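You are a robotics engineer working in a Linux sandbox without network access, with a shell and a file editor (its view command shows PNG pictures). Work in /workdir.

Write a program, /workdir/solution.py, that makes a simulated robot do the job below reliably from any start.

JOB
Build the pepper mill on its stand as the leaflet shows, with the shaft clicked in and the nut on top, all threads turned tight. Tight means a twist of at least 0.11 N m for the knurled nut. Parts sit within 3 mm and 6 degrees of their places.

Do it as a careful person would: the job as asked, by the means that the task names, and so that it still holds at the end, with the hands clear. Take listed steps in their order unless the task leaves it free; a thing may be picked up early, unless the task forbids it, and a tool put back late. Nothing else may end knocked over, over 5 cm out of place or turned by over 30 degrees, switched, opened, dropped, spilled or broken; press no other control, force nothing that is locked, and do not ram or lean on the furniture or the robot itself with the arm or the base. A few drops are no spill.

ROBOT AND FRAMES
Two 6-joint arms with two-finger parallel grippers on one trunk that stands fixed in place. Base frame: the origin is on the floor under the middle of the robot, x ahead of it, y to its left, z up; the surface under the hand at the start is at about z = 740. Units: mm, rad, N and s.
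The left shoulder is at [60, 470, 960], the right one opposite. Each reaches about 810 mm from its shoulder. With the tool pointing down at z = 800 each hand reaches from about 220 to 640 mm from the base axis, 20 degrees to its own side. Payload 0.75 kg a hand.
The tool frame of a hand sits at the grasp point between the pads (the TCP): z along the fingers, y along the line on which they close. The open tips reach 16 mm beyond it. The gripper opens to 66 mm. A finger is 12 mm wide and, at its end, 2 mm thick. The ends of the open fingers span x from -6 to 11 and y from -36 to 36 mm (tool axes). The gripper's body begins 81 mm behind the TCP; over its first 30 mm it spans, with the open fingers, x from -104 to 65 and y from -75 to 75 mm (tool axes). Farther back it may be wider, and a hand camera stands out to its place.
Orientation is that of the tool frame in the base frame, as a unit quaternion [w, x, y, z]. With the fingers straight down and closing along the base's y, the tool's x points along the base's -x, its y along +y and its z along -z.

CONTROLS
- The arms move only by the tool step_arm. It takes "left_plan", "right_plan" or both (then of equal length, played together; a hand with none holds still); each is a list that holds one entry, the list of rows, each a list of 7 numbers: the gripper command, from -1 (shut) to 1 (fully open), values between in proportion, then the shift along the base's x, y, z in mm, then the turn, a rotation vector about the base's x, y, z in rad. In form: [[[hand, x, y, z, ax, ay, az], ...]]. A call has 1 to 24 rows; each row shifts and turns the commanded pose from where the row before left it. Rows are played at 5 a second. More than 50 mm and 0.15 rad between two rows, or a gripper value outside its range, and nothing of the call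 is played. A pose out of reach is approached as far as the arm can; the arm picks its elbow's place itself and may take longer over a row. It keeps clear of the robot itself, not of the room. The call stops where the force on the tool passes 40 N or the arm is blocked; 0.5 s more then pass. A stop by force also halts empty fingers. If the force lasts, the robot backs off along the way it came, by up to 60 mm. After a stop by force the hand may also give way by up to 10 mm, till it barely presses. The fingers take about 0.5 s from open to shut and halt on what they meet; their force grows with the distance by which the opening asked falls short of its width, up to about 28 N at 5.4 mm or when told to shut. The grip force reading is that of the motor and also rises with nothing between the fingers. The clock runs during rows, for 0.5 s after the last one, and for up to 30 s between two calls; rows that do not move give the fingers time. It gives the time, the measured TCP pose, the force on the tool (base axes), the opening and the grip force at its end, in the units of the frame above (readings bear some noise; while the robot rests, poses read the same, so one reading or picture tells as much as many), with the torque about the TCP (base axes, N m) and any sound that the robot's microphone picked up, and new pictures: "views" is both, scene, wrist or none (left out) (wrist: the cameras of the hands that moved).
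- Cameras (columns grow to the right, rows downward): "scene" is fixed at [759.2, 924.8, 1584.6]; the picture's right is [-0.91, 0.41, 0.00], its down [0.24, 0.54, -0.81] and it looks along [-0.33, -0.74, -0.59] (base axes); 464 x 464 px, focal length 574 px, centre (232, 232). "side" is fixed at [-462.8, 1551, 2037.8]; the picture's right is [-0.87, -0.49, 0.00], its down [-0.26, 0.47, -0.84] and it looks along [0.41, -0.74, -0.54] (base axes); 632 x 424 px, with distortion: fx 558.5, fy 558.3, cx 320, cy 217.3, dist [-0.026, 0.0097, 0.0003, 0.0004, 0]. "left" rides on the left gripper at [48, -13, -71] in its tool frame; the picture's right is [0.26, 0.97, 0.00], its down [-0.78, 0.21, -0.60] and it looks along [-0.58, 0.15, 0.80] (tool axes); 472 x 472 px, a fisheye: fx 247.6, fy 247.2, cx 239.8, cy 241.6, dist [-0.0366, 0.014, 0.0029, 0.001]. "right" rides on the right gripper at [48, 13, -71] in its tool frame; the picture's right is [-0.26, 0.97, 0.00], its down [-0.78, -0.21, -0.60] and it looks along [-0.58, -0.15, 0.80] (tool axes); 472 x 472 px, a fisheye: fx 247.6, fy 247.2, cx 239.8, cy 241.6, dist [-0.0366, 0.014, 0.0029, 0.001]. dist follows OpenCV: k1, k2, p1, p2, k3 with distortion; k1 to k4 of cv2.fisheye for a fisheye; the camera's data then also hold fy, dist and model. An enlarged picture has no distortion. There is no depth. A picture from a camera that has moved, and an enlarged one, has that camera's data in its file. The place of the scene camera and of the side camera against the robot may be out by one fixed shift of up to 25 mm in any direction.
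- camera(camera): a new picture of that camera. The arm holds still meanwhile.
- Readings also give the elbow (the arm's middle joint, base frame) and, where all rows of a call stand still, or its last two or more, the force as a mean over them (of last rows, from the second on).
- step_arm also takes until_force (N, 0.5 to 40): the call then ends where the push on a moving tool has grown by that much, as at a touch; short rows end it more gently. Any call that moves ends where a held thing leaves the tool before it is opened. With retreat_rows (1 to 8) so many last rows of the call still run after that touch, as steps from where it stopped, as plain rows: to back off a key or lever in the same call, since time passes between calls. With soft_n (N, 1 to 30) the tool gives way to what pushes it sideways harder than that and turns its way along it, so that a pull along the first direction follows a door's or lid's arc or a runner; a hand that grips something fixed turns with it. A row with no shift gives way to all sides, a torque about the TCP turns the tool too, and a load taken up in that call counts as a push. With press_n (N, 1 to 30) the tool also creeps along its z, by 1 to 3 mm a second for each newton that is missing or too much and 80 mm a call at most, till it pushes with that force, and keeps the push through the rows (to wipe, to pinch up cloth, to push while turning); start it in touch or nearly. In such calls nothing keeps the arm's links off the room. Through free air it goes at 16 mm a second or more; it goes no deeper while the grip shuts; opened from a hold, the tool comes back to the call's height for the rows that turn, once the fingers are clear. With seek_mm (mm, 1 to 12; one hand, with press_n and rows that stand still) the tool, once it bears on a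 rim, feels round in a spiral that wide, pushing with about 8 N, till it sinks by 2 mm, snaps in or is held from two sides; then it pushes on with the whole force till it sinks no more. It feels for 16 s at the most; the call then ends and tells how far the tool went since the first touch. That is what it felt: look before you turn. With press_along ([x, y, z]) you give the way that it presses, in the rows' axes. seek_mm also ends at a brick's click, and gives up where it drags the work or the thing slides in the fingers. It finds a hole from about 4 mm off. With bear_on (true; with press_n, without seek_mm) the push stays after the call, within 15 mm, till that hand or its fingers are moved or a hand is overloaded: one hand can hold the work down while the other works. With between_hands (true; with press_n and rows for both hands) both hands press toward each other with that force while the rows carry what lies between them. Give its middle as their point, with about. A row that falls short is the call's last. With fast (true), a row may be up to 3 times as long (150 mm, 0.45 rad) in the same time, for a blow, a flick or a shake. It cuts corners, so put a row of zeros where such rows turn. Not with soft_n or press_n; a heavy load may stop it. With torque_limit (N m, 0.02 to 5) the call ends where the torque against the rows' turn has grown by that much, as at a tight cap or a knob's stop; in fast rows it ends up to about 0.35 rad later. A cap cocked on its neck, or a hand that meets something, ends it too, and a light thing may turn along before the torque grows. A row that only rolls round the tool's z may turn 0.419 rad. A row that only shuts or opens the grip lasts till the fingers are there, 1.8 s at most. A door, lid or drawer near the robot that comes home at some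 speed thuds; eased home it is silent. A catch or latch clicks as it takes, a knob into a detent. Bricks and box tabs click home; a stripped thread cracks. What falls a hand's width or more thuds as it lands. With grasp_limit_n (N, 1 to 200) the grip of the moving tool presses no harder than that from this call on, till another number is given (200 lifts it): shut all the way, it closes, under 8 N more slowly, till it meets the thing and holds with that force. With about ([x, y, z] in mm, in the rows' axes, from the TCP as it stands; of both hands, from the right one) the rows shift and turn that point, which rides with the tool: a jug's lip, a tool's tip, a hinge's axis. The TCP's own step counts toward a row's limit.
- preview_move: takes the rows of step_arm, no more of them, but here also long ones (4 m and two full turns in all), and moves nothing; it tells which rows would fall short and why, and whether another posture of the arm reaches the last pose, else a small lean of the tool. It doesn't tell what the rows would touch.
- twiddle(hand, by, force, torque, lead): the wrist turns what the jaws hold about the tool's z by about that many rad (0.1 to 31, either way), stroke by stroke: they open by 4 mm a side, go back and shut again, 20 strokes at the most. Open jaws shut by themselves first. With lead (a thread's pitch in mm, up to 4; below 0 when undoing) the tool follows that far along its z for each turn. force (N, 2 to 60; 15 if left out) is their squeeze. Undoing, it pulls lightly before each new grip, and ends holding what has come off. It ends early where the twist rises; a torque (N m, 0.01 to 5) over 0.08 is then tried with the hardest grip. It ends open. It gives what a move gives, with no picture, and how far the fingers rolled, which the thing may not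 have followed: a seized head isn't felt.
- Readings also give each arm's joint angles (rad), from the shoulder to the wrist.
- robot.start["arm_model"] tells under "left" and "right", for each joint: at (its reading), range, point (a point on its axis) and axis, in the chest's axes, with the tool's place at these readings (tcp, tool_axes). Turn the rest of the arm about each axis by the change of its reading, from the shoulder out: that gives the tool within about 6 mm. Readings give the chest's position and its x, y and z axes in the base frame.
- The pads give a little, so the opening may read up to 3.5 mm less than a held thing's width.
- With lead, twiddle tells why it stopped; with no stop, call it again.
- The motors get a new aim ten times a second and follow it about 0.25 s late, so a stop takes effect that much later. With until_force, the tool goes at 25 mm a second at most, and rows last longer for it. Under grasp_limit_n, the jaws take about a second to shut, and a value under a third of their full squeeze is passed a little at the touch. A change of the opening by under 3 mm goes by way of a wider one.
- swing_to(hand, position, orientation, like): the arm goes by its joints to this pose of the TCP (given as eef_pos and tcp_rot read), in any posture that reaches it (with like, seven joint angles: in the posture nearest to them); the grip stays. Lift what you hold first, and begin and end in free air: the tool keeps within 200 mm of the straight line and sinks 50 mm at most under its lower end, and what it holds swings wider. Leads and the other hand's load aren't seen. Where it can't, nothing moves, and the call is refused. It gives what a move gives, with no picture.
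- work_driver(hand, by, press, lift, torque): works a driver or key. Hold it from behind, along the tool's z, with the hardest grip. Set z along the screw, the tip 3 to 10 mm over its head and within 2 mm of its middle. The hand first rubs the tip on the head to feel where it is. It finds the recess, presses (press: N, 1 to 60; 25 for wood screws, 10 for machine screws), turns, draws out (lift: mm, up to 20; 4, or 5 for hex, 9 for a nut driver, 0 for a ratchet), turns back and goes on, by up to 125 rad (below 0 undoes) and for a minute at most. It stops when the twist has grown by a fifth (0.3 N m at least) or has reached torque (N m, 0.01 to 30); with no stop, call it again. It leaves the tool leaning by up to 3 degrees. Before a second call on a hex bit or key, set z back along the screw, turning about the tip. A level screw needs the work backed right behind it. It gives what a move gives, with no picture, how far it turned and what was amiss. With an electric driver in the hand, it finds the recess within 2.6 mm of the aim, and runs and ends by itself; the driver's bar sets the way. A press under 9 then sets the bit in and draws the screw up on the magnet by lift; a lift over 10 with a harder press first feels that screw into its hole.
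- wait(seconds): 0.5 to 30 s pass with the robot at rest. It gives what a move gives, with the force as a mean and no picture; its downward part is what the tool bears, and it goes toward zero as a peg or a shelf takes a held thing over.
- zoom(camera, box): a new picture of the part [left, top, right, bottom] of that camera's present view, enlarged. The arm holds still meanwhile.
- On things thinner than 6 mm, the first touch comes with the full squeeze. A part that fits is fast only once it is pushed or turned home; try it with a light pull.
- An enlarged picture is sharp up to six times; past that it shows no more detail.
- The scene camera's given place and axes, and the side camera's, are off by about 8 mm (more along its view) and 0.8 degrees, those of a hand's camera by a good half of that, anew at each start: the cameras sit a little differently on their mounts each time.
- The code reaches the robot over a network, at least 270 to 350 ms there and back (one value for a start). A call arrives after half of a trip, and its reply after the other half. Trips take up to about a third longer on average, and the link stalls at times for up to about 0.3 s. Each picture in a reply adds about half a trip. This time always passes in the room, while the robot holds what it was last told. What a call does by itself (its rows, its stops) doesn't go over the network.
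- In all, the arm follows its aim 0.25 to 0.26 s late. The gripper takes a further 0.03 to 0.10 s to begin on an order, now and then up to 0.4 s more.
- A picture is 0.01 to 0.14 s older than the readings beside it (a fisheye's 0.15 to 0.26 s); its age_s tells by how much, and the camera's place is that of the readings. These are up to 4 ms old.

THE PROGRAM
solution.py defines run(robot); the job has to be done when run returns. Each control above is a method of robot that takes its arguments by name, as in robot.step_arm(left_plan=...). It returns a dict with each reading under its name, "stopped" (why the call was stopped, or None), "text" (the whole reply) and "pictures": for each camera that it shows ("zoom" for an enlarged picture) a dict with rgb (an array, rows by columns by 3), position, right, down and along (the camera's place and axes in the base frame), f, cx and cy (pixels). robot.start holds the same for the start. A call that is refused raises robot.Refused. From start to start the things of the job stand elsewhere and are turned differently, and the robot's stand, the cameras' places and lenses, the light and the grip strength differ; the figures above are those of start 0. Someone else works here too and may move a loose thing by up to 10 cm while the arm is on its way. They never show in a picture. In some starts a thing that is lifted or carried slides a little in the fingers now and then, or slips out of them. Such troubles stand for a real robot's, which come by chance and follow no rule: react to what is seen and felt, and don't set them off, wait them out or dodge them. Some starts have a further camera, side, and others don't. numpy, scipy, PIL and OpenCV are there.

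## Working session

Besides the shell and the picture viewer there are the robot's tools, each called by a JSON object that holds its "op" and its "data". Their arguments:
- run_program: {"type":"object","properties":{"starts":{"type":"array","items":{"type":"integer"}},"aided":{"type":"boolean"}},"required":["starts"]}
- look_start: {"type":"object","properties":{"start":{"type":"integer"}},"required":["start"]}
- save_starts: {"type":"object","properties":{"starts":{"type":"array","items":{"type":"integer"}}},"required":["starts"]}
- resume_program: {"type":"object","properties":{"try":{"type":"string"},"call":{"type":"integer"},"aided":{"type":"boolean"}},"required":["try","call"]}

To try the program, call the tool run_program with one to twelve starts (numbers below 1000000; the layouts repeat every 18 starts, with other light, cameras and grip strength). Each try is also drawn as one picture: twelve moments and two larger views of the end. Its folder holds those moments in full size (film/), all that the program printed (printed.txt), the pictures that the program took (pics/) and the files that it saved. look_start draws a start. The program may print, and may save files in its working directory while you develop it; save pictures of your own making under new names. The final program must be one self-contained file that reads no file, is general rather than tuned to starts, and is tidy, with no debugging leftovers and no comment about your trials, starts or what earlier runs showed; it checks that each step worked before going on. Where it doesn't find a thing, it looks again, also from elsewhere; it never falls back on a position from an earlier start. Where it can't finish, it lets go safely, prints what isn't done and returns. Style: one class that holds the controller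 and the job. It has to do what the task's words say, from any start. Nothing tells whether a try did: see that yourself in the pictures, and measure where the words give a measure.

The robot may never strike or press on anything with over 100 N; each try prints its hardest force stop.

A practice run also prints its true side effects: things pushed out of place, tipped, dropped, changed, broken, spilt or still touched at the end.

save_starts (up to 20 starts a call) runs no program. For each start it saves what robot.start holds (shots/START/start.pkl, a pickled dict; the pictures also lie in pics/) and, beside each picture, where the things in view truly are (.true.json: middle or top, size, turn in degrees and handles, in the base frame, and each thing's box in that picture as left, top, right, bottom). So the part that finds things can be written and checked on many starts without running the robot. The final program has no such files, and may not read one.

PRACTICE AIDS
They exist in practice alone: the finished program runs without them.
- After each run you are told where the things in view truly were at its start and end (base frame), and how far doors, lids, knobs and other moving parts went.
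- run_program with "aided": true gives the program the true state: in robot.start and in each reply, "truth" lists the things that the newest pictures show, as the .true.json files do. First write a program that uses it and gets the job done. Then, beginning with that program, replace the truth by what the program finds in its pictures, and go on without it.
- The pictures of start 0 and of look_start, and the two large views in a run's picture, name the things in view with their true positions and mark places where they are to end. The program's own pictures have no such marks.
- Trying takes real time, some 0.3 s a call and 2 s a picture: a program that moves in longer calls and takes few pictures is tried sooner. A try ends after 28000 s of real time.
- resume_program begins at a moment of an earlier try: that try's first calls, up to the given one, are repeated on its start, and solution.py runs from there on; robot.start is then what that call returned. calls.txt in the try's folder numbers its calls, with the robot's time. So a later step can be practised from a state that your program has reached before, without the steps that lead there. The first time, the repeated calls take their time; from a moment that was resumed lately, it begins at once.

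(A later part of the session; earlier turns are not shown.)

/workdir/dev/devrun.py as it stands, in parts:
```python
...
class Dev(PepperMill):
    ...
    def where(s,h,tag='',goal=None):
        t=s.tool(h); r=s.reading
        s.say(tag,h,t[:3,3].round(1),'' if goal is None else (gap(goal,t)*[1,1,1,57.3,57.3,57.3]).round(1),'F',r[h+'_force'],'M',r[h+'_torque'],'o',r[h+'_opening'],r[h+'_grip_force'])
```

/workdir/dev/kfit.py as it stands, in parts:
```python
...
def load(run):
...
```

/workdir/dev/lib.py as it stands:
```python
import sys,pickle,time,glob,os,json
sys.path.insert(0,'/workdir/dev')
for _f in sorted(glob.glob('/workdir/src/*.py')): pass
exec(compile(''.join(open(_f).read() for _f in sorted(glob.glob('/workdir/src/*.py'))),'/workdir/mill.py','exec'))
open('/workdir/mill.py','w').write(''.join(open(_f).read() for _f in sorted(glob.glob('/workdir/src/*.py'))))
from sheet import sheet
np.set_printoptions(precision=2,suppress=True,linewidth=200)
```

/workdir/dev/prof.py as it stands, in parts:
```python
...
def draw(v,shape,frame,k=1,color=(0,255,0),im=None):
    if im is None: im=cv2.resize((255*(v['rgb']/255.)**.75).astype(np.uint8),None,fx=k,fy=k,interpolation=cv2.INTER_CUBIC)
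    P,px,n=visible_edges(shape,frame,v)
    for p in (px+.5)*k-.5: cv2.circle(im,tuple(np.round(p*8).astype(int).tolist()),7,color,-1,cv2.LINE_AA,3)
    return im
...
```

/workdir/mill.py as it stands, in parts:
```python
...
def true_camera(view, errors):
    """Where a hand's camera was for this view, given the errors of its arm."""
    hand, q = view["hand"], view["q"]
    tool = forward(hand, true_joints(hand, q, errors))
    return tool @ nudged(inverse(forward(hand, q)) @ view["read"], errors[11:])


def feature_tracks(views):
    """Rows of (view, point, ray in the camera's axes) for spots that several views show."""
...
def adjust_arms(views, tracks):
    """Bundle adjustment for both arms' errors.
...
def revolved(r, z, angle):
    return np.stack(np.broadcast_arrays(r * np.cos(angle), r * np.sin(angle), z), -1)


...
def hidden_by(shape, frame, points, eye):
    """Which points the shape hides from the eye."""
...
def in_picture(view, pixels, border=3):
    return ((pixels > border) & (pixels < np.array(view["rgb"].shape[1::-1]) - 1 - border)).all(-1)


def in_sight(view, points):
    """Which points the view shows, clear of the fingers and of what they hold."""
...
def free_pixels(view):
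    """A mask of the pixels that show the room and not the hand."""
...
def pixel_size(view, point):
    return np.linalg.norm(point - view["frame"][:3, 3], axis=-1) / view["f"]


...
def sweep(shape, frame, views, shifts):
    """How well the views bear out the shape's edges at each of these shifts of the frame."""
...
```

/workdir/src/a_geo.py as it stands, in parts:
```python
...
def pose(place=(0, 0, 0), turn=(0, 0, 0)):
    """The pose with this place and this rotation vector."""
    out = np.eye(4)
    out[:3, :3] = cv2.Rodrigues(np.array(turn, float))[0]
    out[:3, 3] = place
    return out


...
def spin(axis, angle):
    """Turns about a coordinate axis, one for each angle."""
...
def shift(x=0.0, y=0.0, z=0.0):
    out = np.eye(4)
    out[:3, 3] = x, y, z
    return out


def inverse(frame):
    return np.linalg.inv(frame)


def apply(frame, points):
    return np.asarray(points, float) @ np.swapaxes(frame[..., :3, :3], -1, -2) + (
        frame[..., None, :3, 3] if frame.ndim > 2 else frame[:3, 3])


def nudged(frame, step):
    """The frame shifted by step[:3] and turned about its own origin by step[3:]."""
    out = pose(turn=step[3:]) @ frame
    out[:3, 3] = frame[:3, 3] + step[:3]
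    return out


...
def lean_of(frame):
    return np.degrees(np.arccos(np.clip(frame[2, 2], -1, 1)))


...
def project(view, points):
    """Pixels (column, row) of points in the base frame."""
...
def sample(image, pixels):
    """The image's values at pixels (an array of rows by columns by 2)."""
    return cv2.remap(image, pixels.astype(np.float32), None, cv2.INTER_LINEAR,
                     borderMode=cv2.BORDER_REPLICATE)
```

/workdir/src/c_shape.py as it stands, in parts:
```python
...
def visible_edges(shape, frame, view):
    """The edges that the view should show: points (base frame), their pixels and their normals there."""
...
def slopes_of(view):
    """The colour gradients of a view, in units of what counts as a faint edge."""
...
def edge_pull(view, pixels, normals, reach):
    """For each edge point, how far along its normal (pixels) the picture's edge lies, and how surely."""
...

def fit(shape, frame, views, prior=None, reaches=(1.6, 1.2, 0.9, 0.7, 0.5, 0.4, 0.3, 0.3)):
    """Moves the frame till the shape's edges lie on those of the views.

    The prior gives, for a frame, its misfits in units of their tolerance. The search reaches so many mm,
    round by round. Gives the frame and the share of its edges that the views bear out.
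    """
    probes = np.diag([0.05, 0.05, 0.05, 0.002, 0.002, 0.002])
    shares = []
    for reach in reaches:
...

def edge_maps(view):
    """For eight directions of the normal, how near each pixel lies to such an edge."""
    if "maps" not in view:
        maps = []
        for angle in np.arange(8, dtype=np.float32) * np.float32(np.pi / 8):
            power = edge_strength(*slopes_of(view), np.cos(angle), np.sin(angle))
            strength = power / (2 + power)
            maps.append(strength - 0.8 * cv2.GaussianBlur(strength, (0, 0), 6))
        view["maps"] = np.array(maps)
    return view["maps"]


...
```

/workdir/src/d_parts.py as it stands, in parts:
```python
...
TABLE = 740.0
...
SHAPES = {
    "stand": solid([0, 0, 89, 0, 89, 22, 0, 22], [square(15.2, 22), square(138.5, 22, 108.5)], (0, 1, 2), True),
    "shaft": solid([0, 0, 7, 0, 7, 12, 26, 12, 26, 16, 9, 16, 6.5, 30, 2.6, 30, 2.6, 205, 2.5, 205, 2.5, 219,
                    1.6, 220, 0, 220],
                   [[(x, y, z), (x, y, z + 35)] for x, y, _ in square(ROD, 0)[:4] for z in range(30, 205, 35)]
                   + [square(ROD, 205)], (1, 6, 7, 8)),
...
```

```bash
cd /workdir
cut -c1-150 runs/013_start7/log.txt | head -14; cat > dev/ortho.py <<'E'
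from prof import *
X,Y=np.meshgrid(np.arange(780,190,-1.),np.arange(720,-780,-1.),indexing='ij')
def ortho(V,z=745):
    P=np.dstack([X,Y,0*X+z]); acc=np.zeros(X.shape+(3,)); best=np.zeros(X.shape)
    for v in V:
        px=project(v,P); w=sample(cv2.distanceTransform(np.pad(free_pixels(v),1),cv2.DIST_L2,3)[1:-1,1:-1],px)*in_picture(v,px)
        m=w>best; acc[m]=sample(v['rgb'],px)[m]; best=np.maximum(best,w)
    return acc.astype(np.uint8)
if __name__=='__main__':
    cv2.imwrite('v/a.png',np.vstack([ortho(pickle.load(open(f'runs/013_start{s}/log.pkl','rb'))['views'][22:]) for s in sys.argv[1:]])[...,::-1])
E
python3 dev/ortho.py 7 5 1
```

```text
[54 64s] CHECKPOINT cal
[57 71s] 585 575 left [-0.29  0.61  0.75  0.1   1.75  1.67] [ 584.91  574.97 1121.02] 0.14046280200000005
[60 75s] 355 575 left [-0.53 -0.18  1.84  0.1   1.48  1.39] [ 355.27  574.83 1122.9 ] 0.15106005999999983
[63 78s] 355 345 left [ 0.21 -0.15  1.81  0.1   1.48  1.35] [ 354.93  345.62 1123.7 ] 0.1487328769999996
[66 82s] 585 345 left [0.17 0.49 0.94 0.08 1.61 2.11] [ 584.72  345.46 1121.34] 0.13718808199999977
[68 84s] 585 115 left [0.53 0.71 0.57 0.09 1.77 2.11] [ 535.15  148.5  1119.99] 0.14019462300000018
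[70 87s] 355 115 left [0.78 0.22 1.36 0.09 1.49 1.93] [ 355.34  114.23 1121.75] 0.16152692200000018
[75 94s] 355 -115 right [0.75 0.41 1.09 0.07 1.72 1.11] [ 354.63 -115.82 1122.27] 0.16712539400000015
[77 96s] 585 -115 right [0.52 0.73 0.54 0.07 1.81 2.08] [ 535.41 -148.83 1120.11] 0.13921565100000066
[79 99s] 585 -345 right [0.15 0.51 0.93 0.07 1.64 2.09] [ 584.82 -344.07 1120.67] 0.14516816600000038
[82 102s] 355 -345 right [ 0.27 -0.29  1.96  0.06  1.4   2.18] [ 355.38 -344.28 1122.06] 0.14763112699999947
[85 106s] 355 -575 right [-0.46 -0.32  1.99  0.06  1.39  2.23] [ 354.84 -574.47 1121.68] 0.15199260800000047
[88 110s] 585 -575 right [-0.24  0.42  1.07  0.03  1.55  2.47] [ 584.64 -575.02 1120.73] 0.1459401360000001
[90 114s] CHECKPOINT survey
```

View /workdir/v/a.png

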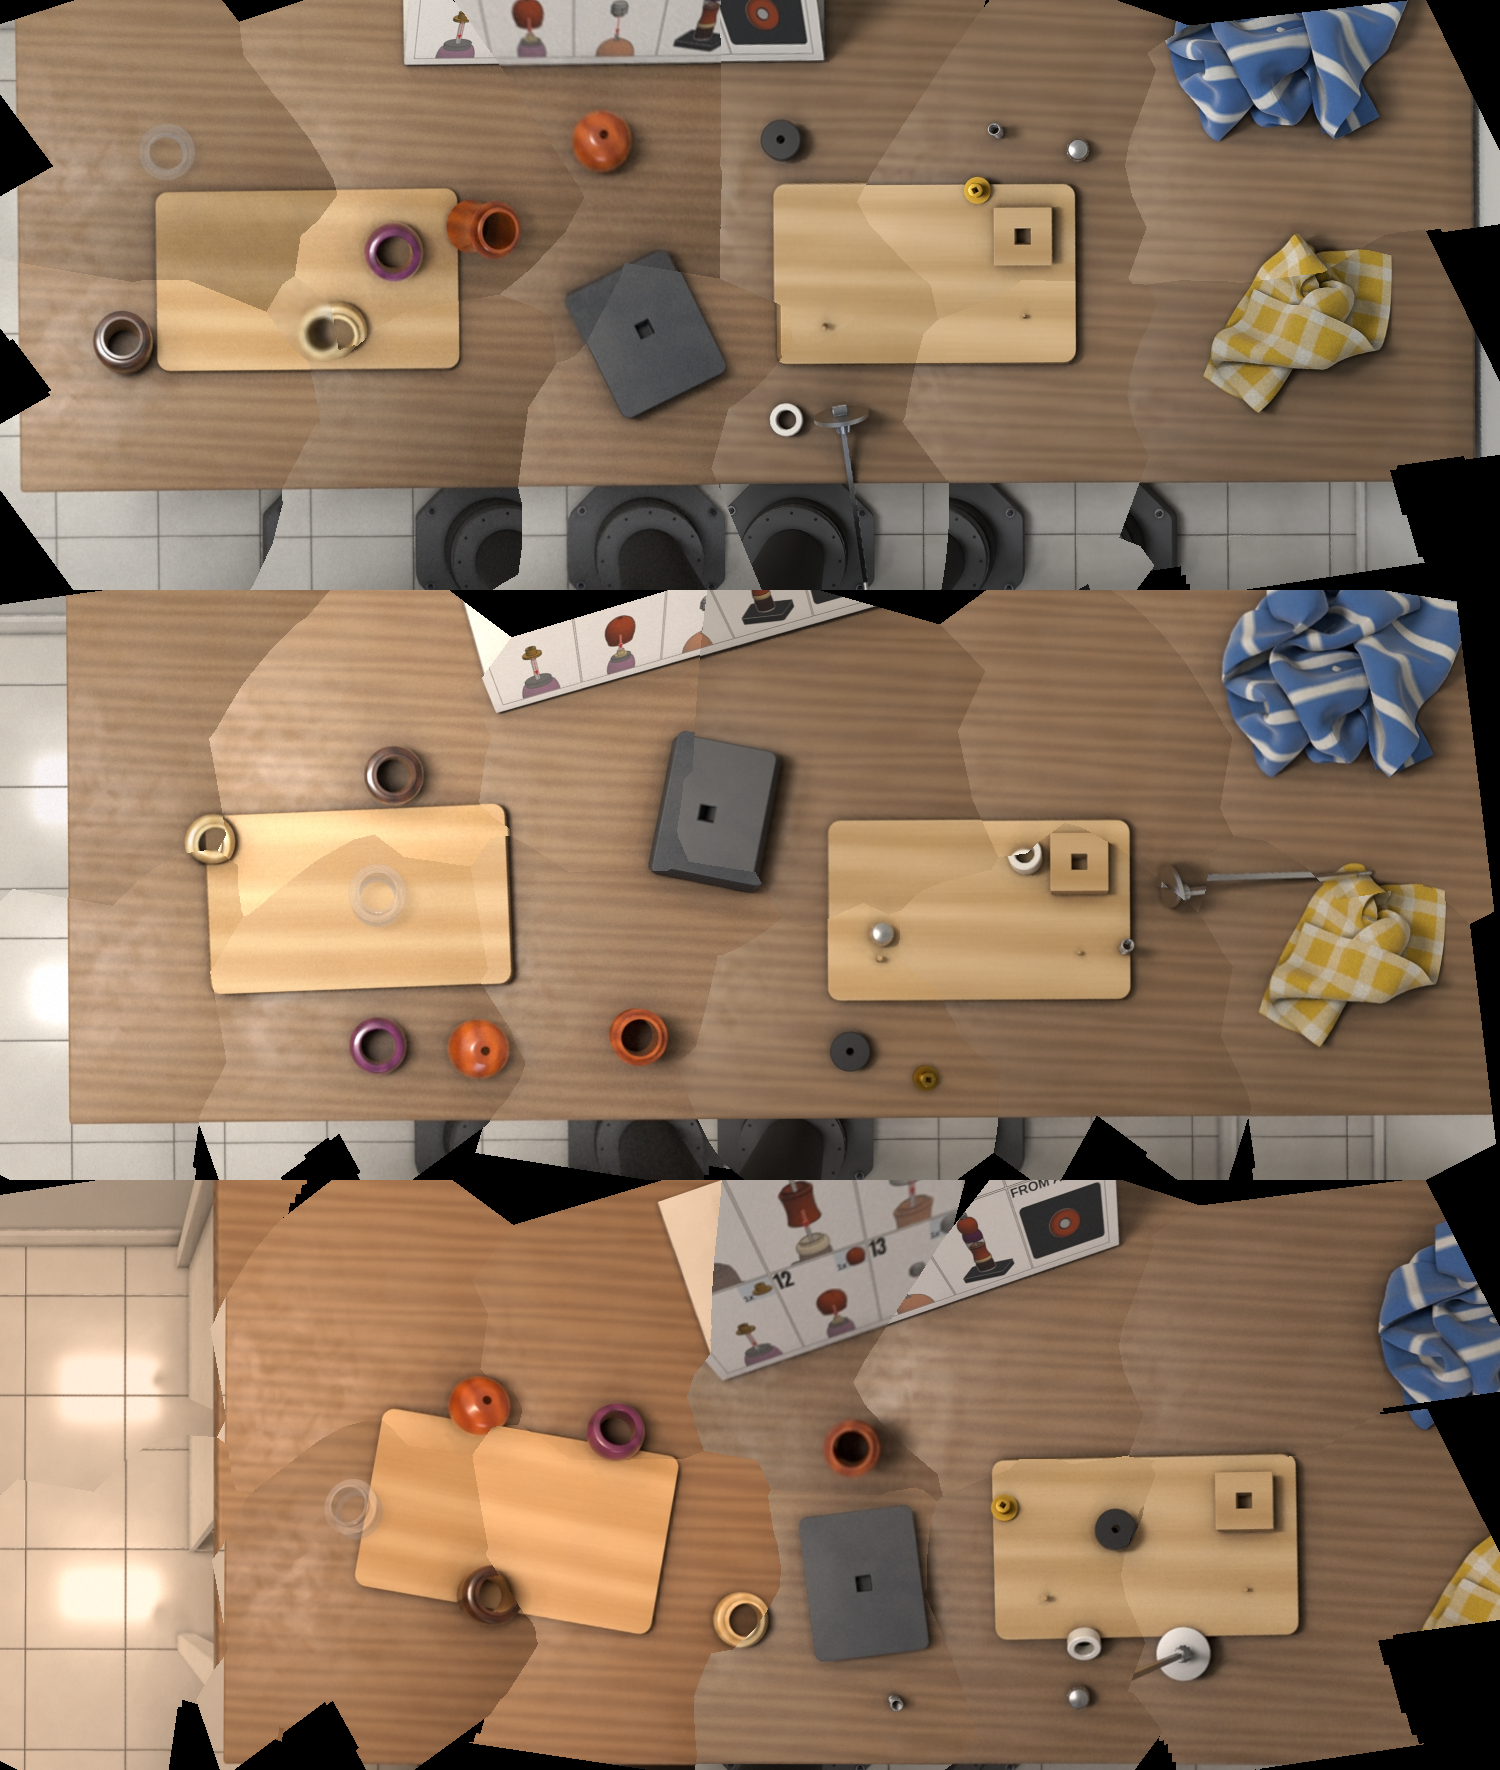

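```bash
cd /workdir; cat > src/e_find.py <<'E'
# ------------------------------------------------------------------ finding the parts


def shrunk(view, size):
    """The view at about so many mm a pixel on the table."""
    factor = min(1.0, (view["frame"][2, 3] - TABLE) / view["f"] / size)
    if factor > 0.8:
        return view
    if ("shrunk", size) not in view:
        small = {k: v for k, v in view.items() if k not in ("slopes", "maps")}
        small["rgb"] = cv2.resize(view["rgb"], None, fx=factor, fy=factor, interpolation=cv2.INTER_AREA)
        small.update({k: view[k] * factor for k in ("f", "fy", "cx", "cy") if k in view})
        view["shrunk", size] = small
    return view["shrunk", size]


def middle_of(shape, frame):
    return apply(frame, [0, 0, min(shape.height / 2, 25)])


def lowest(shape, frame):
    """The height of the part's lowest point; of a long part, that of its heavy end."""
    r, z = shape.outline[shape.outline[:, 1] < 60].T
    return (frame[2, 3] + z * frame[2, 2] - r * np.hypot(*frame[2, :2])).min()


def resting_poses(name):
    """Lists of the ways in which a part may rest, its middle over the origin: the likely ones first."""
    shape = SHAPES[name]

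    def ways(tilts, bearings, floors, yaws=(0,)):
        frames = []
        for tilt, bearing, floor, yaw in itertools.product(tilts, RING[::64 // bearings], floors, yaws):
            frame = spin(2, bearing) @ spin(1, np.radians(tilt)) @ spin(2, np.radians(yaw))
            frames.append(shift(*-middle_of(shape, frame)[:2], TABLE + floor - lowest(shape, frame)) @ frame)
        return frames

    if name == "stand":
        return [ways([0], 1, [0], range(0, 180, 4))]
    standing = ways([0], 1, [0, BOARD])
    if name == "shaft":
        return [standing, ways([93, 100, 108], 64, [0]) + ways([95], 64, [BOARD]) + ways([25, 50], 32, [0])]
    slopes = np.degrees(np.arcsin(np.minimum(BOARD / shape.radius * np.array([0.6, 0.9]), 0.7)))
    return [standing + ways(slopes, 8, [0]) + ways([180], 1, [0, BOARD]),
            ways([90], 16, [0, BOARD]) + ways(180 - slopes, 8, [0])]


def at_rest(shape, frame):
    """The misfit of a part against the table or the board under it."""
    low = lowest(shape, frame) - TABLE
    return (low - BOARD * (low > BOARD / 2)) / 2.5


def best_views(views, spot, count):
    """The views that show this spot most sharply."""
    around = spot + revolved(25, 0, RING[::16])
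    views = [view for view in views if in_sight(view, around).sum() >= 3]
    return sorted(views, key=lambda view: pixel_size(view, spot))[:count]


def locate(name, spot, views, frames, within, coarse=1.4):
    """The best fit of a part near the spot, starting from these poses. Gives its score and its frame."""
    shape = SHAPES[name]
    steps = np.arange(-within, within + 0.1, coarse)
    shifts = np.array([(x, y, 0) for x in steps for y in steps if np.hypot(x, y) <= within + 0.1])
    small = [shrunk(view, coarse) for view in views]
    guesses = []
    for frame in frames:
        frame = shift(spot[0], spot[1]) @ frame
        scores = sweep(shape, frame, small, shifts)
        guesses.append((scores.max(), shift(*shifts[scores.argmax()]) @ frame))
    results = []
    for _, frame in sorted(guesses, key=lambda guess: -guess[0])[:3]:
        frame, _ = fit(shape, frame, views, lambda f: at_rest(shape, f), (1.8, 1.4, 1.0, 0.7, 0.5))
        results.append((sweep(shape, frame, views, np.zeros((1, 3)))[0], frame))
    return max(results, key=lambda result: result[0])


def tones(view, pixels):
    """Brightness, redness and blueness of pixels, against those of the table."""
    tone = np.log(sample(view["rgb"], pixels) + 8.0) - view["wood"]
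    return np.stack([tone[..., 1], tone[..., 0] - tone[..., 1], tone[..., 2] - tone[..., 1]], -1)


def colour_of(shape, frame, views):
    """The part's usual tones in the views."""
    r, z = shape.skin[:, :2].T if len(shape.skin) else (np.array([20.0, 35.0, 50.0]), np.full(3, shape.height))
    points = apply(frame, revolved(r[:, None], z[:, None], RING[::4]).reshape(-1, 3))
    found = [np.zeros((0, 3))]
    for view in views:
        seen = in_sight(view, points) & ~hidden_by(shape, frame, points, view["frame"][:3, 3])
        if seen.any():
            found.append(tones(view, project(view, points[seen])[None])[0])
    return np.median(np.vstack(found), axis=0) if len(found) > 1 else np.full(3, 9.0)


def table_tone(view, tint=None):
    """The logarithm of the table's colour in this view; the tint is that of the camera's other views."""
    spots = np.dstack(np.meshgrid(np.arange(300, 700, 6), np.arange(-700, 700, 6), TABLE)).reshape(-1, 3)
    pixels = project(view, spots[in_sight(view, spots)])
    if len(pixels) < 200:
        pixels = np.argwhere(free_pixels(view))[::20, ::-1]
    tone = np.log(sample(view["rgb"], pixels[None, :30000])[0] + 8.0)
    chroma = tone - tone[:, 1:2]
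    tint = np.median(chroma, axis=0) if tint is None else tint
    woody = np.argsort(np.abs(chroma - tint).sum(1))[:len(tone) // 4 + 1]
    return tint + np.median(tone[woody, 1])


E
cat > dev/t_loc.py <<'E'
from prof import *
TN={'stand':'mill stand','shaft':'mill shaft','ring':'grinding ring','spring':'mill spring','foot':'mill foot','band':'mill band','waist':'mill waist','window':'mill window','shoulder':'mill shoulder','bush':'guide bush','plate':'drive plate','head':'mill head','nut':'knurled nut'}
def load(path):
    V=pickle.load(open(path,'rb'))['views']
    for h in HANDS:
        own=[v for v in V if v['hand']==h]; t=np.array([table_tone(v) for v in own]); tint=np.median(t-t[:,1:2],axis=0)
        for v in own: v['wood']=table_tone(v,tint)
    return V
if __name__=='__main__':
  res={}
  for st in sys.argv[1:]:
    V=load(f'runs/013_start{st}/log.pkl'); T=V[-1]['truth']
    for n,tn in TN.items():
        c=np.array(T[tn]['centre']); spot=c.copy()
        if n=='shaft': spot={'5':[480,-460,760],'7':[355,-125,760]}.get(st,[c[0],c[1],760]); spot=np.array(spot,float)
        vs=best_views(V,spot,3); t=time.process_time()
        r=[locate(n,spot+[5,-6,0],vs,fr,18) for fr in resting_poses(n)]; s,F=max(r,key=lambda x:x[0])
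        res.setdefault(n,[]).append('%s: %s e%s t%d/%d c%s %.1fs'%(st,'/'.join('%.2f'%x[0] for x in r),(apply(F,[0,0,SHAPES[n].height/2])-c).round().astype(int),lean_of(F),T[tn]['tilt'],colour_of(SHAPES[n],F,vs).round(1),time.process_time()-t))
  for n in res: print(n); print('   '+'\n   '.join(res[n]))
E
python3 dev/t_loc.py 1 5 7 8 11 16
```

```text
stand
   1: 0.44 e[-3  0  0] t0/0 c[-0.3 -0.2  0.2] 0.4s
   5: 0.47 e[5 2 1] t1/0 c[-0.2 -0.2  0.2] 0.4s
   7: 0.39 e[-1  3  1] t1/0 c[-0.3 -0.2  0.3] 0.4s
   8: 0.42 e[4 0 4] t1/0 c[-0.4 -0.2  0.2] 0.4s
   11: 0.48 e[1 1 5] t1/0 c[-0.4 -0.2  0.3] 0.5s
   16: 0.47 e[3 0 2] t0/0 c[-0.4 -0.2  0.3] 0.5s
shaft
   1: 0.37/0.21 e[-3  0 -4] t0/0 c[-0.1 -0.2  0.2] 1.4s
   5: 0.12/0.29 e[10  5 -6] t101/96 c[-0.4 -0.   0.1] 1.5s
   7: 0.05/0.29 e[3 3 2] t107/108 c[-0.4 -0.1  0.1] 1.7s
   8: 0.28/0.24 e[ 5 -2 -3] t0/0 c[-0.2 -0.2  0.2] 1.8s
   11: 0.44/0.21 e[2 2 0] t0/0 c[ 0.  -0.2  0.2] 1.6s
   16: 0.31/0.22 e[-1  0 -1] t0/0 c[-0.1 -0.2  0.2] 1.7s
ring
   1: 0.46/0.45 e[-2  0  1] t40/39 c[ 0.2 -0.1  0.2] 0.4s
   5: 0.52/0.42 e[6 2 1] t179/0 c[ 0.3 -0.1  0.1] 0.4s
   7: 0.61/0.61 e[0 5 2] t5/0 c[ 0.3 -0.1  0.2] 0.4s
   8: 0.54/0.52 e[ 5 -1 -2] t178/0 c[ 0.2 -0.1  0.2] 0.6s
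   11: 0.55/0.55 e[4 1 3] t172/0 c[ 0.2 -0.1  0.2] 0.4s
   16: 0.57/0.50 e[ 2  1 -2] t179/0 c[ 0.1 -0.1  0.2] 0.5s
spring
   1: 0.33/0.30 e[ -4  -1 -14] t6/0 c[-0.3 -0.1  0.2] 0.2s
   5: 0.36/0.26 e[7 0 1] t178/0 c[-0.2 -0.1  0.1] 0.3s
   7: 0.32/0.21 e[1 6 2] t177/0 c[-0.1 -0.1  0.2] 0.4s
   8: 0.34/0.34 e[  1  -6 -11] t138/0 c[-0.5 -0.   0. ] 0.5s
   11: 0.30/0.28 e[ 1 -3  6] t54/90 c[-0.3 -0.   0.1] 0.4s
   16: 0.36/0.34 e[ 4 -1 -4] t1/0 c[-0.1 -0.1  0.2] 0.3s
foot
   1: 0.35/0.30 e[-2  1 -2] t1/0 c[-0.5  0.1  0. ] 0.7s
   5: 0.29/0.28 e[ 3  3 -3] t1/0 c[-0.4  0.   0.1] 0.6s
   7: 0.31/0.31 e[-6  4  1] t168/0 c[-0.3 -0.   0.1] 0.7s
   8: 0.29/0.32 e[ 6  2 -5] t163/17 c[-0.7  0.1 -0. ] 0.7s
   11: 0.36/0.34 e[1 1 5] t16/0 c[-0.2 -0.   0.1] 0.7s
   16: 0.27/0.23 e[ 2 -1  2] t6/0 c[-0.6  0.1  0. ] 0.6s
band
   1: 0.31/0.31 e[-3 -1  4] t15/0 c[ 0.1 -0.  -0. ] 0.5s
   5: 0.31/0.28 e[1 4 1] t1/0 c[ 0.2 -0.  -0. ] 0.6s
   7: 0.29/0.29 e[-3  3 -5] t13/0 c[ 0.4 -0.  -0. ] 0.7s
   8: 0.32/0.29 e[ 6  1 -2] t0/0 c[ 0.1 -0.  -0. ] 0.7s
   11: 0.31/0.31 e[2 0 4] t154/13 c[ 0.3 -0.  -0. ] 0.6s
   16: 0.38/0.37 e[ 3 -3  3] t12/0 c[ 0.3 -0.  -0. ] 0.6s
waist
   1: 0.32/0.27 e[-4  0  2] t14/0 c[-0.5  0.4 -0.1] 0.5s
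   5: 0.27/0.24 e[ 3  0 -1] t0/0 c[-0.6  0.4 -0.2] 0.7s
   7: 0.30/0.24 e[-3  6  1] t20/14 c[-0.5  0.4 -0.3] 0.4s
   8: 0.28/0.26 e[5 1 1] t178/0 c[-0.6  0.4 -0.2] 0.7s
   11: 0.35/0.31 e[4 1 0] t2/0 c[-0.5  0.4 -0.2] 0.4s
   16: 0.37/0.32 e[ 3 -2 -4] t6/0 c[-0.5  0.4 -0.2] 0.6s
window
   1: 0.13/0.14 e[ 2  5 -4] t164/18 c[ 0.4 -0.1  0.1] 0.6s
   5: 0.06/0.05 e[3 2 2] t1/0 c[ 0.4 -0.   0. ] 0.5s
   7: 0.10/0.09 e[-1  5  9] t17/0 c[ 0.3 -0.1  0.1] 0.5s
   8: 0.11/0.10 e[12  0 -2] t19/0 c[ 0.3 -0.   0. ] 0.4s
   11: 0.11/0.11 e[4 1 0] t12/13 c[ 0.3 -0.1  0.1] 0.6s
   16: 0.17/0.14 e[ 4 -2  1] t1/0 c[ 0.3 -0.1  0.1] 0.5s
shoulder
   1: 0.47/0.28 e[-1 -1 -7] t14/16 c[-0.6  0.3  0.4] 0.5s
   5: 0.39/0.28 e[ 2 -2  2] t13/0 c[-0.6  0.2  0.4] 0.4s
   7: 0.37/0.23 e[-3  4  1] t1/0 c[-0.3  0.2  0.2] 0.3s
   8: 0.40/0.31 e[6 2 0] t1/0 c[-0.3  0.1  0.2] 0.4s
   11: 0.36/0.27 e[2 0 3] t3/0 c[-0.6  0.1  0.3] 0.6s
   16: 0.39/0.27 e[ 3 -2  0] t0/0 c[-0.4  0.1  0.2] 0.3s
bush
   1: 0.53/0.33 e[-1  0  0] t9/0 c[-0.7 -0.1  0.2] 0.4s
   5: 0.54/0.40 e[ 4  2 -1] t3/0 c[-0.7 -0.2  0.2] 0.5s
   7: 0.50/0.42 e[0 6 2] t3/0 c[-0.6 -0.2  0.2] 0.5s
   8: 0.49/0.34 e[ 5 -1 -1] t30/31 c[-0.7 -0.1  0.2] 0.3s
   11: 0.45/0.30 e[1 0 3] t6/0 c[-0.9 -0.1  0.2] 0.4s
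   16: 0.53/0.34 e[ 0  0 -2] t2/0 c[-0.9 -0.1  0.2] 0.6s
plate
   1: 0.44/0.45 e[ -2   1 -12] t172/0 c[-0.1  0.1 -0.7] 0.2s
   5: 0.50/0.45 e[  5   1 -10] t176/0 c[-0.4  0.1 -0.6] 0.2s
   7: 0.45/0.48 e[ 1  8 -6] t153/0 c[-0.2  0.1 -0.6] 0.2s
   8: 0.52/0.52 e[  4  -1 -11] t176/0 c[-0.2  0.1 -0.6] 0.2s
   11: 0.46/0.48 e[ 2  1 -8] t171/0 c[-0.1  0.1 -0.7] 0.4s
   16: 0.38/0.37 e[ 0 -1 -3] t34/42 c[-0.5  0.1 -0.7] 0.4s
head
   1: 0.53/0.40 e[ 0  0 -4] t14/16 c[-0.3  0.4 -0.3] 0.4s
   5: 0.50/0.41 e[3 0 2] t0/0 c[-0.3  0.4 -0.2] 0.4s
   7: 0.44/0.37 e[-1  5  0] t1/0 c[-0.3  0.4 -0.2] 0.4s
   8: 0.39/0.36 e[ 6  1 -3] t3/0 c[-0.2  0.3 -0.2] 0.4s
   11: 0.55/0.51 e[1 0 1] t1/0 c[-0.3  0.4 -0.2] 0.3s
   16: 0.47/0.39 e[ 3 -2  2] t0/0 c[-0.3  0.3 -0.2] 0.4s
nut
   1: 0.42/0.31 e[-4  0  4] t35/0 c[-0.2 -0.1  0.1] 0.3s
   5: 0.36/0.27 e[4 1 0] t7/0 c[ 0.1 -0.1  0.1] 0.3s
   7: 0.48/0.35 e[5 6 1] t25/0 c[-0.1 -0.1  0.1] 0.4s
   8: 0.41/0.26 e[ 5  0 -1] t2/180 c[-0.2 -0.1  0.2] 0.3s
   11: 0.33/0.22 e[ 1 -7 -9] t5/0 c[-0. -0.  0.] 0.3s
   16: 0.33/0.23 e[ -1  -7 -12] t16/0 c[-0.1  0.  -0.1] 0.3s
```

```bash
cd /workdir; cat > dev/t_cal2.py <<'E'
from t_loc import *
for st in sys.argv[1:]:
    L=pickle.load(open(f'runs/013_start{st}/log.pkl','rb')); V=load(f'runs/013_start{st}/log.pkl'); T=V[-1]['truth']
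    def check(tag):
        E=[];R=[]
        for n in('bush','shoulder','head','stand','ring'):
            if T[TN[n]]['tilt']: continue
            c=np.array(T[TN[n]]['centre']); vs=best_views(V,c,6); sh=SHAPES[n]
            F=pose(c-[0,0,sh.height/2],[0,0,np.radians(T[TN[n]]['yaw'])]); g=np.arange(-9,9.1,.5); S=np.array([(x,y,0) for x in g for y in g])
            e=[]
            for v in vs:
                F1=shift(*S[sweep(sh,F,[shrunk(v,1.2)],S).argmax()])@F
                e.append(fit(sh,F1,[v],lambda p:gap(F,p)[2:]/[.01,.0001,.0001,1],(1,.7,.5))[0][:2,3]-F[:2,3])
            e=np.array(e); E.append(np.median(e,axis=0)); R+=list(np.linalg.norm(e-np.median(e,axis=0),axis=1))
        print(st,tag,'offsets',np.array(E).round(1).tolist(),'scatter med %.2f p80 %.2f'%(np.median(R),np.percentile(R,80)))
    check('tour')
    for v in V: v['free']=free_pixels(v)
    t=time.time(); tr=feature_tracks(V); t1=time.time(); err,cov,P,cnt=adjust_arms(V,tr); print('  ',t1-t,time.time()-t1,cnt[22:])
    for v in V: v['frame']=true_camera(v,err[v['hand']]); [v.pop(k) for k in list(v) if isinstance(k,tuple)]
    check('all ')
    for h in HANDS: print('   ',np.degrees(L['errors'][h][:11]),L['errors'][h][11:14],'\n   ',np.degrees(err[h][:11]),err[h][11:14])
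    z=P[(abs(P[:,2]-742)<12)&(P[:,0]>300)&(P[:,0]<680)]; print('   table z',np.percentile(z[:,2],[10,25,50,75]),len(z))
E
python3 dev/t_cal2.py 5 7 8
```

```text
5 tour offsets [[4.9, 1.9], [0.9, 1.5], [1.8, 0.8], [4.4, 2.5], [6.1, 1.9]] scatter med 0.63 p80 1.05
   4.849683046340942 2.208301067352295 [ 5 28 12 13 29 36 26 17  0 24 83 50]
5 all  offsets [[4.6, 1.5], [0.7, 1.4], [1.7, 0.6], [4.1, 2.2], [5.6, 1.8]] scatter med 0.66 p80 1.06
    [-1.01  0.14 -0.29  1.9   0.31 -3.75 -0.   -0.   -0.08  0.   -0.  ] [ 4.7   0.81 -5.19] 
    [-0.97  0.2  -0.24  1.9   0.3  -3.76 -0.01 -0.01 -0.1  -0.01 -0.  ] [ 4.97  0.96 -5.35]
    [ 0.64 -0.11 -0.15 -1.04 -1.53 -1.63  0.06 -0.    0.02 -0.06  0.  ] [ 1.66  1.65 -1.77] 
    [ 0.61 -0.16 -0.02 -1.01 -1.55 -1.61  0.04 -0.    0.05 -0.04 -0.  ] [ 1.45  1.59 -1.49]
   table z [738.12 740.38 744.36 748.1 ] 84
7 tour offsets [[0.8, 6.0], [-3.2, 4.1], [-1.0, 5.8], [-0.9, 3.5], [0.5, 5.3]] scatter med 0.79 p80 1.34
   4.871967554092407 2.3193726539611816 [ 8  7 30 14 26 44 17 10 13 13 54 37]
7 all  offsets [[0.2, 5.8], [-3.7, 3.9], [-1.7, 5.0], [-1.6, 3.0], [-0.1, 5.1]] scatter med 0.99 p80 1.75
    [-1.42 -0.52  0.38  2.2   1.21  0.37  0.06 -0.02 -0.01 -0.01  0.  ] [-0.1  -1.98 -6.32] 
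    [-1.34 -0.57  0.39  2.21  1.25  0.39  0.05 -0.02 -0.    0.02 -0.  ] [-0.6  -2.09 -6.51]
    [-0.55 -0.08 -0.47  3.05  0.24  1.81  0.03 -0.02  0.01 -0.06 -0.  ] [ 0.01 -0.84 -5.58] 
    [-0.54 -0.25 -0.31  3.08  0.23  1.81  0.03 -0.03  0.03 -0.06 -0.  ] [-0.06 -1.08 -5.59]
   table z [739.03 742.1  745.59 748.47] 71
8 tour offsets [[5.8, 2.7], [6.2, 1.1], [4.6, -0.4], [5.4, -1.6]] scatter med 0.60 p80 1.01
   4.804368019104004 2.3141541481018066 [13 17 31  3 37 11 31 31  7 30 11  0]
8 all  offsets [[5.1, 2.8], [5.7, 1.3], [4.1, -0.1], [5.4, -1.2]] scatter med 0.61 p80 0.92
    [ 1.31  0.68 -0.89 -4.13 -0.08  0.99  0.01 -0.03  0.07  0.08 -0.  ] [-4.77  4.51  7.27] 
    [ 1.29  0.71 -0.79 -4.07 -0.05  1.03 -0.02 -0.03  0.12  0.11 -0.  ] [-5.34  4.27  7.19]
    [ 0.22  0.3   0.15 -0.91 -1.49 -0.78 -0.03 -0.05  0.03 -0.21 -0.  ] [-0.56 -3.39  9.14] 
    [ 0.29  0.24  0.16 -0.91 -1.48 -0.79 -0.02 -0.05  0.02 -0.2  -0.  ] [-0.53 -3.47  9.07]
   table z [733.98 737.64 744.02 748.54] 68
```

```bash
cd /workdir; python3 - <<'E'
s=open('src/c_shape.py').read()
a=s.index('def fit(shape'); b=s.index('def edge_maps')
s=s[:a]+'''def fit(shape, frame, views, prior=None, reaches=(1.6, 1.2, 0.9, 0.7, 0.5, 0.4, 0.3, 0.3), slack=0.002):
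    """Moves the frame till the shape's edges lie on those of the views, whose aim may be out by slack (rad).

    The prior gives, for a frame, its misfits in units of their tolerance. The search reaches so many mm,
    round by round. Gives the frame and the share of its edges that the views bear out.
    """
    probes = np.diag([0.05, 0.05, 0.05, 0.002, 0.002, 0.002])
    stiffness = np.repeat([1 / (slack * view["f"]) ** 2 for view in views], 2)
    aims, shares = np.zeros(len(stiffness)), []
    for reach in reaches:
        normal, pull = np.diag(np.r_[0.01, 0.01, 0.01, 8, 8, 8, stiffness]), np.r_[np.zeros(6), -stiffness * aims]
        moves = np.array([nudged(frame, probe) for probe in probes])
        shares = []
        for n, view in enumerate(views):
            points, pixels, normals = visible_edges(shape, frame, view)
            if len(points) < 12:
                continue
            size = pixel_size(view, points.mean(0))
            offset, sure = edge_pull(view, pixels + aims[2 * n:2 * n + 2], normals, max(reach / size, 0.9))
            slope = np.zeros((len(points), len(pull)))
            moved = project(view, apply(moves @ inverse(frame), points)) - pixels
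            slope[:, :6] = (moved * normals).sum(-1).T / np.diag(probes)
            slope[:, 6 + 2 * n:8 + 2 * n] = normals
            weight = sure * min(1, 60 / len(points)) / (0.2 + (0.15 / size) ** 2)
            normal += slope.T @ (slope * weight[:, None])
            pull += 1.4 * slope.T @ (weight * offset)
            shares.append(sure)
        if prior is not None:
            misfit = np.atleast_1d(prior(frame))
            slope = (np.array([np.atleast_1d(prior(move)) for move in moves]) - misfit).T / np.diag(probes)
            normal[:6, :6] += slope.T @ slope
            pull[:6] -= slope.T @ misfit
        step = np.linalg.solve(normal, pull)
        frame, aims = nudged(frame, step[:6]), aims + step[6:]
    return frame, float(np.concatenate(shares).mean()) if shares else 0.0


'''+s[b:]
s=s.replace("strength = power / (2 + power)","strength = power / (0.6 + power)")
open('src/c_shape.py','w').write(s)
s=open('src/d_parts.py').read()
s+='''# Brightness, redness and blueness of each part against the table, and the edge score of a good match.
LOOKS = {
    "stand": (-0.35, -0.2, 0.25, 0.5), "shaft": (-0.15, -0.15, 0.17, 0.33), "ring": (0.2, -0.1, 0.18, 0.5),
    "spring": (-0.2, -0.08, 0.12, 0.35), "foot": (-0.5, 0.05, 0.05, 0.3), "band": (0.25, -0.03, -0.03, 0.32),
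    "waist": (-0.5, 0.4, -0.2, 0.3), "window": (0.3, -0.07, 0.07, 0.2), "shoulder": (-0.45, 0.18, 0.3, 0.38),
    "bush": (-0.75, -0.15, 0.2, 0.5), "plate": (-0.2, 0.1, -0.65, 0.47), "head": (-0.3, 0.4, -0.22, 0.48),
    "nut": (-0.1, -0.1, 0.12, 0.4)}
COLOUR_SPREAD = np.array([0.35, 0.11, 0.12])


'''
open('src/d_parts.py','w').write(s)
s=open('src/e_find.py').read()
s+='''def colour_miss(name, tone):
    return (((tone - LOOKS[name][:3]) / COLOUR_SPREAD) ** 2).sum(-1)


def match(name, frame, views):
    """How much the views show this part in this pose: about 1 where it is, 0 where it is not."""
    shape = SHAPES[name]
    nearby = np.array([(x, y, 0) for x in (-0.8, 0, 0.8) for y in (-0.8, 0, 0.8)])
    edges = np.mean([sweep(shape, frame, [view], nearby).max() for view in views[:1] + views])
    return edges / LOOKS[name][3] - 0.06 * colour_miss(name, colour_of(shape, frame, views))


# ------------------------------------------------------------------ the map of the table

CELL = 2.0
CELLS = np.dstack(np.meshgrid(np.arange(170, 800, CELL), np.arange(-800, 800, CELL), TABLE + 5, indexing="ij"))[:, :, 0:3]


def cell_of(points):
    cell = np.rint((np.asarray(points)[..., :2] - CELLS[0, 0, :2]) / CELL).astype(int)
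    return np.clip(cell[..., 0], 0, CELLS.shape[0] - 1), np.clip(cell[..., 1], 0, CELLS.shape[1] - 1)


def disc(radius):
    size = 2 * int(round(radius / CELL)) + 1
    return cv2.getStructuringElement(cv2.MORPH_ELLIPSE, (size, size))


def on_map(view, image):
    """An image of the view's size laid on the table; NaN where the view shows none of it."""
    pixels = project(view, CELLS)
    laid = sample(image.astype(np.float32), pixels)
    laid[~(in_picture(view, pixels) & (sample(free_pixels(view), pixels) > 0))] = np.nan
    return laid


def table_tones(views):
    """The tones of each cell of the table, as most of the views show them."""
    layers = np.sort([on_map(view, tones(view, np.dstack(np.indices(view["rgb"].shape[:2])[::-1])))
                      for view in views], axis=0)
    middle = np.maximum(np.isfinite(layers).sum(0, keepdims=True) - 1, 0) // 2
    return np.nan_to_num(np.take_along_axis(layers, middle, 0)[0], nan=3.0)


def find_boards(tone):
    """The cells under the two boards, which are paler and yellower than the table."""
    pale = 4 * (-tone[..., 1] - tone[..., 2]) + tone[..., 0]
    woody = (np.abs(tone[..., 1:]).max(-1) < 0.25) & (tone[..., 0] > -0.4)
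    pale = np.where(woody, np.clip(pale, -0.3, 1.0), 0).astype(np.float32)
    x, y = np.indices((201, 201)) * CELL - 100 * CELL
    patterns, scores = [], []
    for yaw in np.radians(np.arange(0, 180, 2)):
        out = np.maximum(np.abs(x * np.cos(yaw) + y * np.sin(yaw)) - 150,
                         np.abs(y * np.cos(yaw) - x * np.sin(yaw)) - 90)
        patterns.append(out < 0)
        kernel = np.where(np.abs(out) < 14, -np.sign(out), 0).astype(np.float32)
        scores.append(cv2.filter2D(pale, -1, kernel, borderType=cv2.BORDER_CONSTANT))
    scores, boards = np.array(scores), np.zeros(np.array(pale.shape) + 200, bool)
    for _ in range(2):
        k, i, j = np.unravel_index(scores.argmax(), scores.shape)
        boards[i:i + 201, j:j + 201] |= patterns[k]
        scores[:, np.linalg.norm(CELLS - CELLS[i, j], axis=-1) < 200] = 0
    return boards[100:-100, 100:-100]


def table_map(views):
    """The table's cells, its bare ones, its boards and the height of the large things on it."""
    tone = table_tones(views)
    wood = (np.abs(tone[..., 1:]).max(-1) < 0.14) & (tone[..., 0] > -0.7)
    broad = cv2.morphologyEx(wood.astype(np.uint8), cv2.MORPH_OPEN, disc(24))
    table = cv2.fillConvexPoly(np.zeros_like(broad), cv2.convexHull(cv2.findNonZero(broad)), 1)
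    boards = find_boards(tone)
    other = (~wood & ~boards & (cv2.erode(table, disc(6), borderValue=1) > 0)).astype(np.uint8)
    large = cv2.morphologyEx(cv2.morphologyEx(other, cv2.MORPH_CLOSE, disc(6)), cv2.MORPH_OPEN, disc(14))
    count, labels, facts, _ = cv2.connectedComponentsWithStats(large)
    heights = np.zeros(table.shape, np.float32)
    for n in range(1, count):
        blob = labels == n
        if facts[n, cv2.CC_STAT_AREA] * CELL ** 2 > 6000:
            rise = 2.5 * CELL * ndimage.distance_transform_edt(blob) * blob[-12:].any()
            heights[blob] = np.minimum(45 + rise, 275)[blob]
    return SimpleNamespace(table=table > 0, boards=boards, heights=heights)


def busy_spots(views, ground):
    """Places on the table where edges run in many directions."""
    busy = np.zeros(CELLS.shape[:2], np.float32)
    for view in views:
        by_x, by_y = slopes_of(view)
        xx, xy, yy = [(a * b).sum(-1) for a, b in ((by_x, by_x), (by_x, by_y), (by_y, by_y))]
        blur = 10 * view["f"] / (view["frame"][2, 3] - TABLE)
        xx, xy, yy = [cv2.GaussianBlur(a * free_pixels(view) / (1 + xx + yy), (0, 0), blur) for a in (xx, xy, yy)]
        busy = np.fmax(busy, on_map(view, (xx + yy) / 2 - np.hypot((xx - yy) / 2, xy)))
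    busy *= ground.table & (ground.heights < 80)
    peaks = (busy == cv2.dilate(busy, disc(20))) & (busy > 0.045)
    return CELLS[peaks] + [0, 0, 10]


def sightings(name, spots, views, frames):
    """Matches of a part at those of the spots that show enough of its colour, the best first."""
    found = []
    patch = np.dstack(np.meshgrid(np.arange(-24, 25, 1.5), np.arange(-24, 25, 1.5), 0))
    for spot in spots:
        near = best_views(views, spot, 3)
        if near:
            area = (colour_miss(name, tones(near[0], project(near[0], spot + patch))) < 4).sum() * 1.5 ** 2
            if area > min(0.6 * SHAPES[name].radius ** 2, 300):
                _, frame = locate(name, spot, near, frames, 22)
                found.append((match(name, frame, near), frame))
    return sorted(found, key=lambda sighting: -sighting[0])


'''
s=s.replace('indexing="ij"))[:, :, 0:3]','indexing="ij"))')
s=s.replace('np.arange(-800, 800, CELL), TABLE + 5, indexing','np.arange(-800, 800, CELL), TABLE + 5,\n                              indexing')
open('src/e_find.py','w').write(s)
E
cat > dev/t_map.py <<'E'
from t_loc import *
out=[]
for st in sys.argv[1:]:
    V=load(f'runs/013_start{st}/log.pkl'); t=time.process_time(); g=table_map(V); t1=time.process_time(); sp=busy_spots(V[22:],g); print(st,t1-t,time.process_time()-t1,len(sp))
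    tone=table_tones(V); im=np.clip(np.exp(np.dstack([tone[...,0]+tone[...,1]+.25,tone[...,0],tone[...,0]+tone[...,2]-.3]))*120,0,255).astype(np.uint8)
    for m,c in((g.table,(255,255,255)),(g.boards,(0,255,0)),(g.heights>0,(255,0,0)),(g.heights>100,(255,0,255))):
        cv2.drawContours(im,cv2.findContours(m.astype(np.uint8),cv2.RETR_LIST,cv2.CHAIN_APPROX_NONE)[0],-1,c,1)
    for p in sp: i,j=cell_of(p); cv2.circle(im,(int(j),int(i)),2,(0,255,255),-1)
    out.append(im[::-1,::-1])
cv2.imwrite('v/a.png',np.vstack([np.hstack(out[i:i+2]) for i in range(0,len(out),2)])[...,::-1])
E
python3 dev/t_map.py 0 1 5 7 8 9 11 16
```

```text
0 2.503057636 0.8248800670000005 105
1 2.265201568 0.8186074189999992 112
5 2.3430511880000005 0.8402677100000009 132
7 2.1574576689999994 0.7989100459999996 116
8 2.2134923030000024 0.8040810679999986 123
9 2.2285332219999994 0.7537423529999998 108
11 2.1834788080000003 0.7545934689999996 137
16 2.147035126999995 0.7278666270000045 113
```

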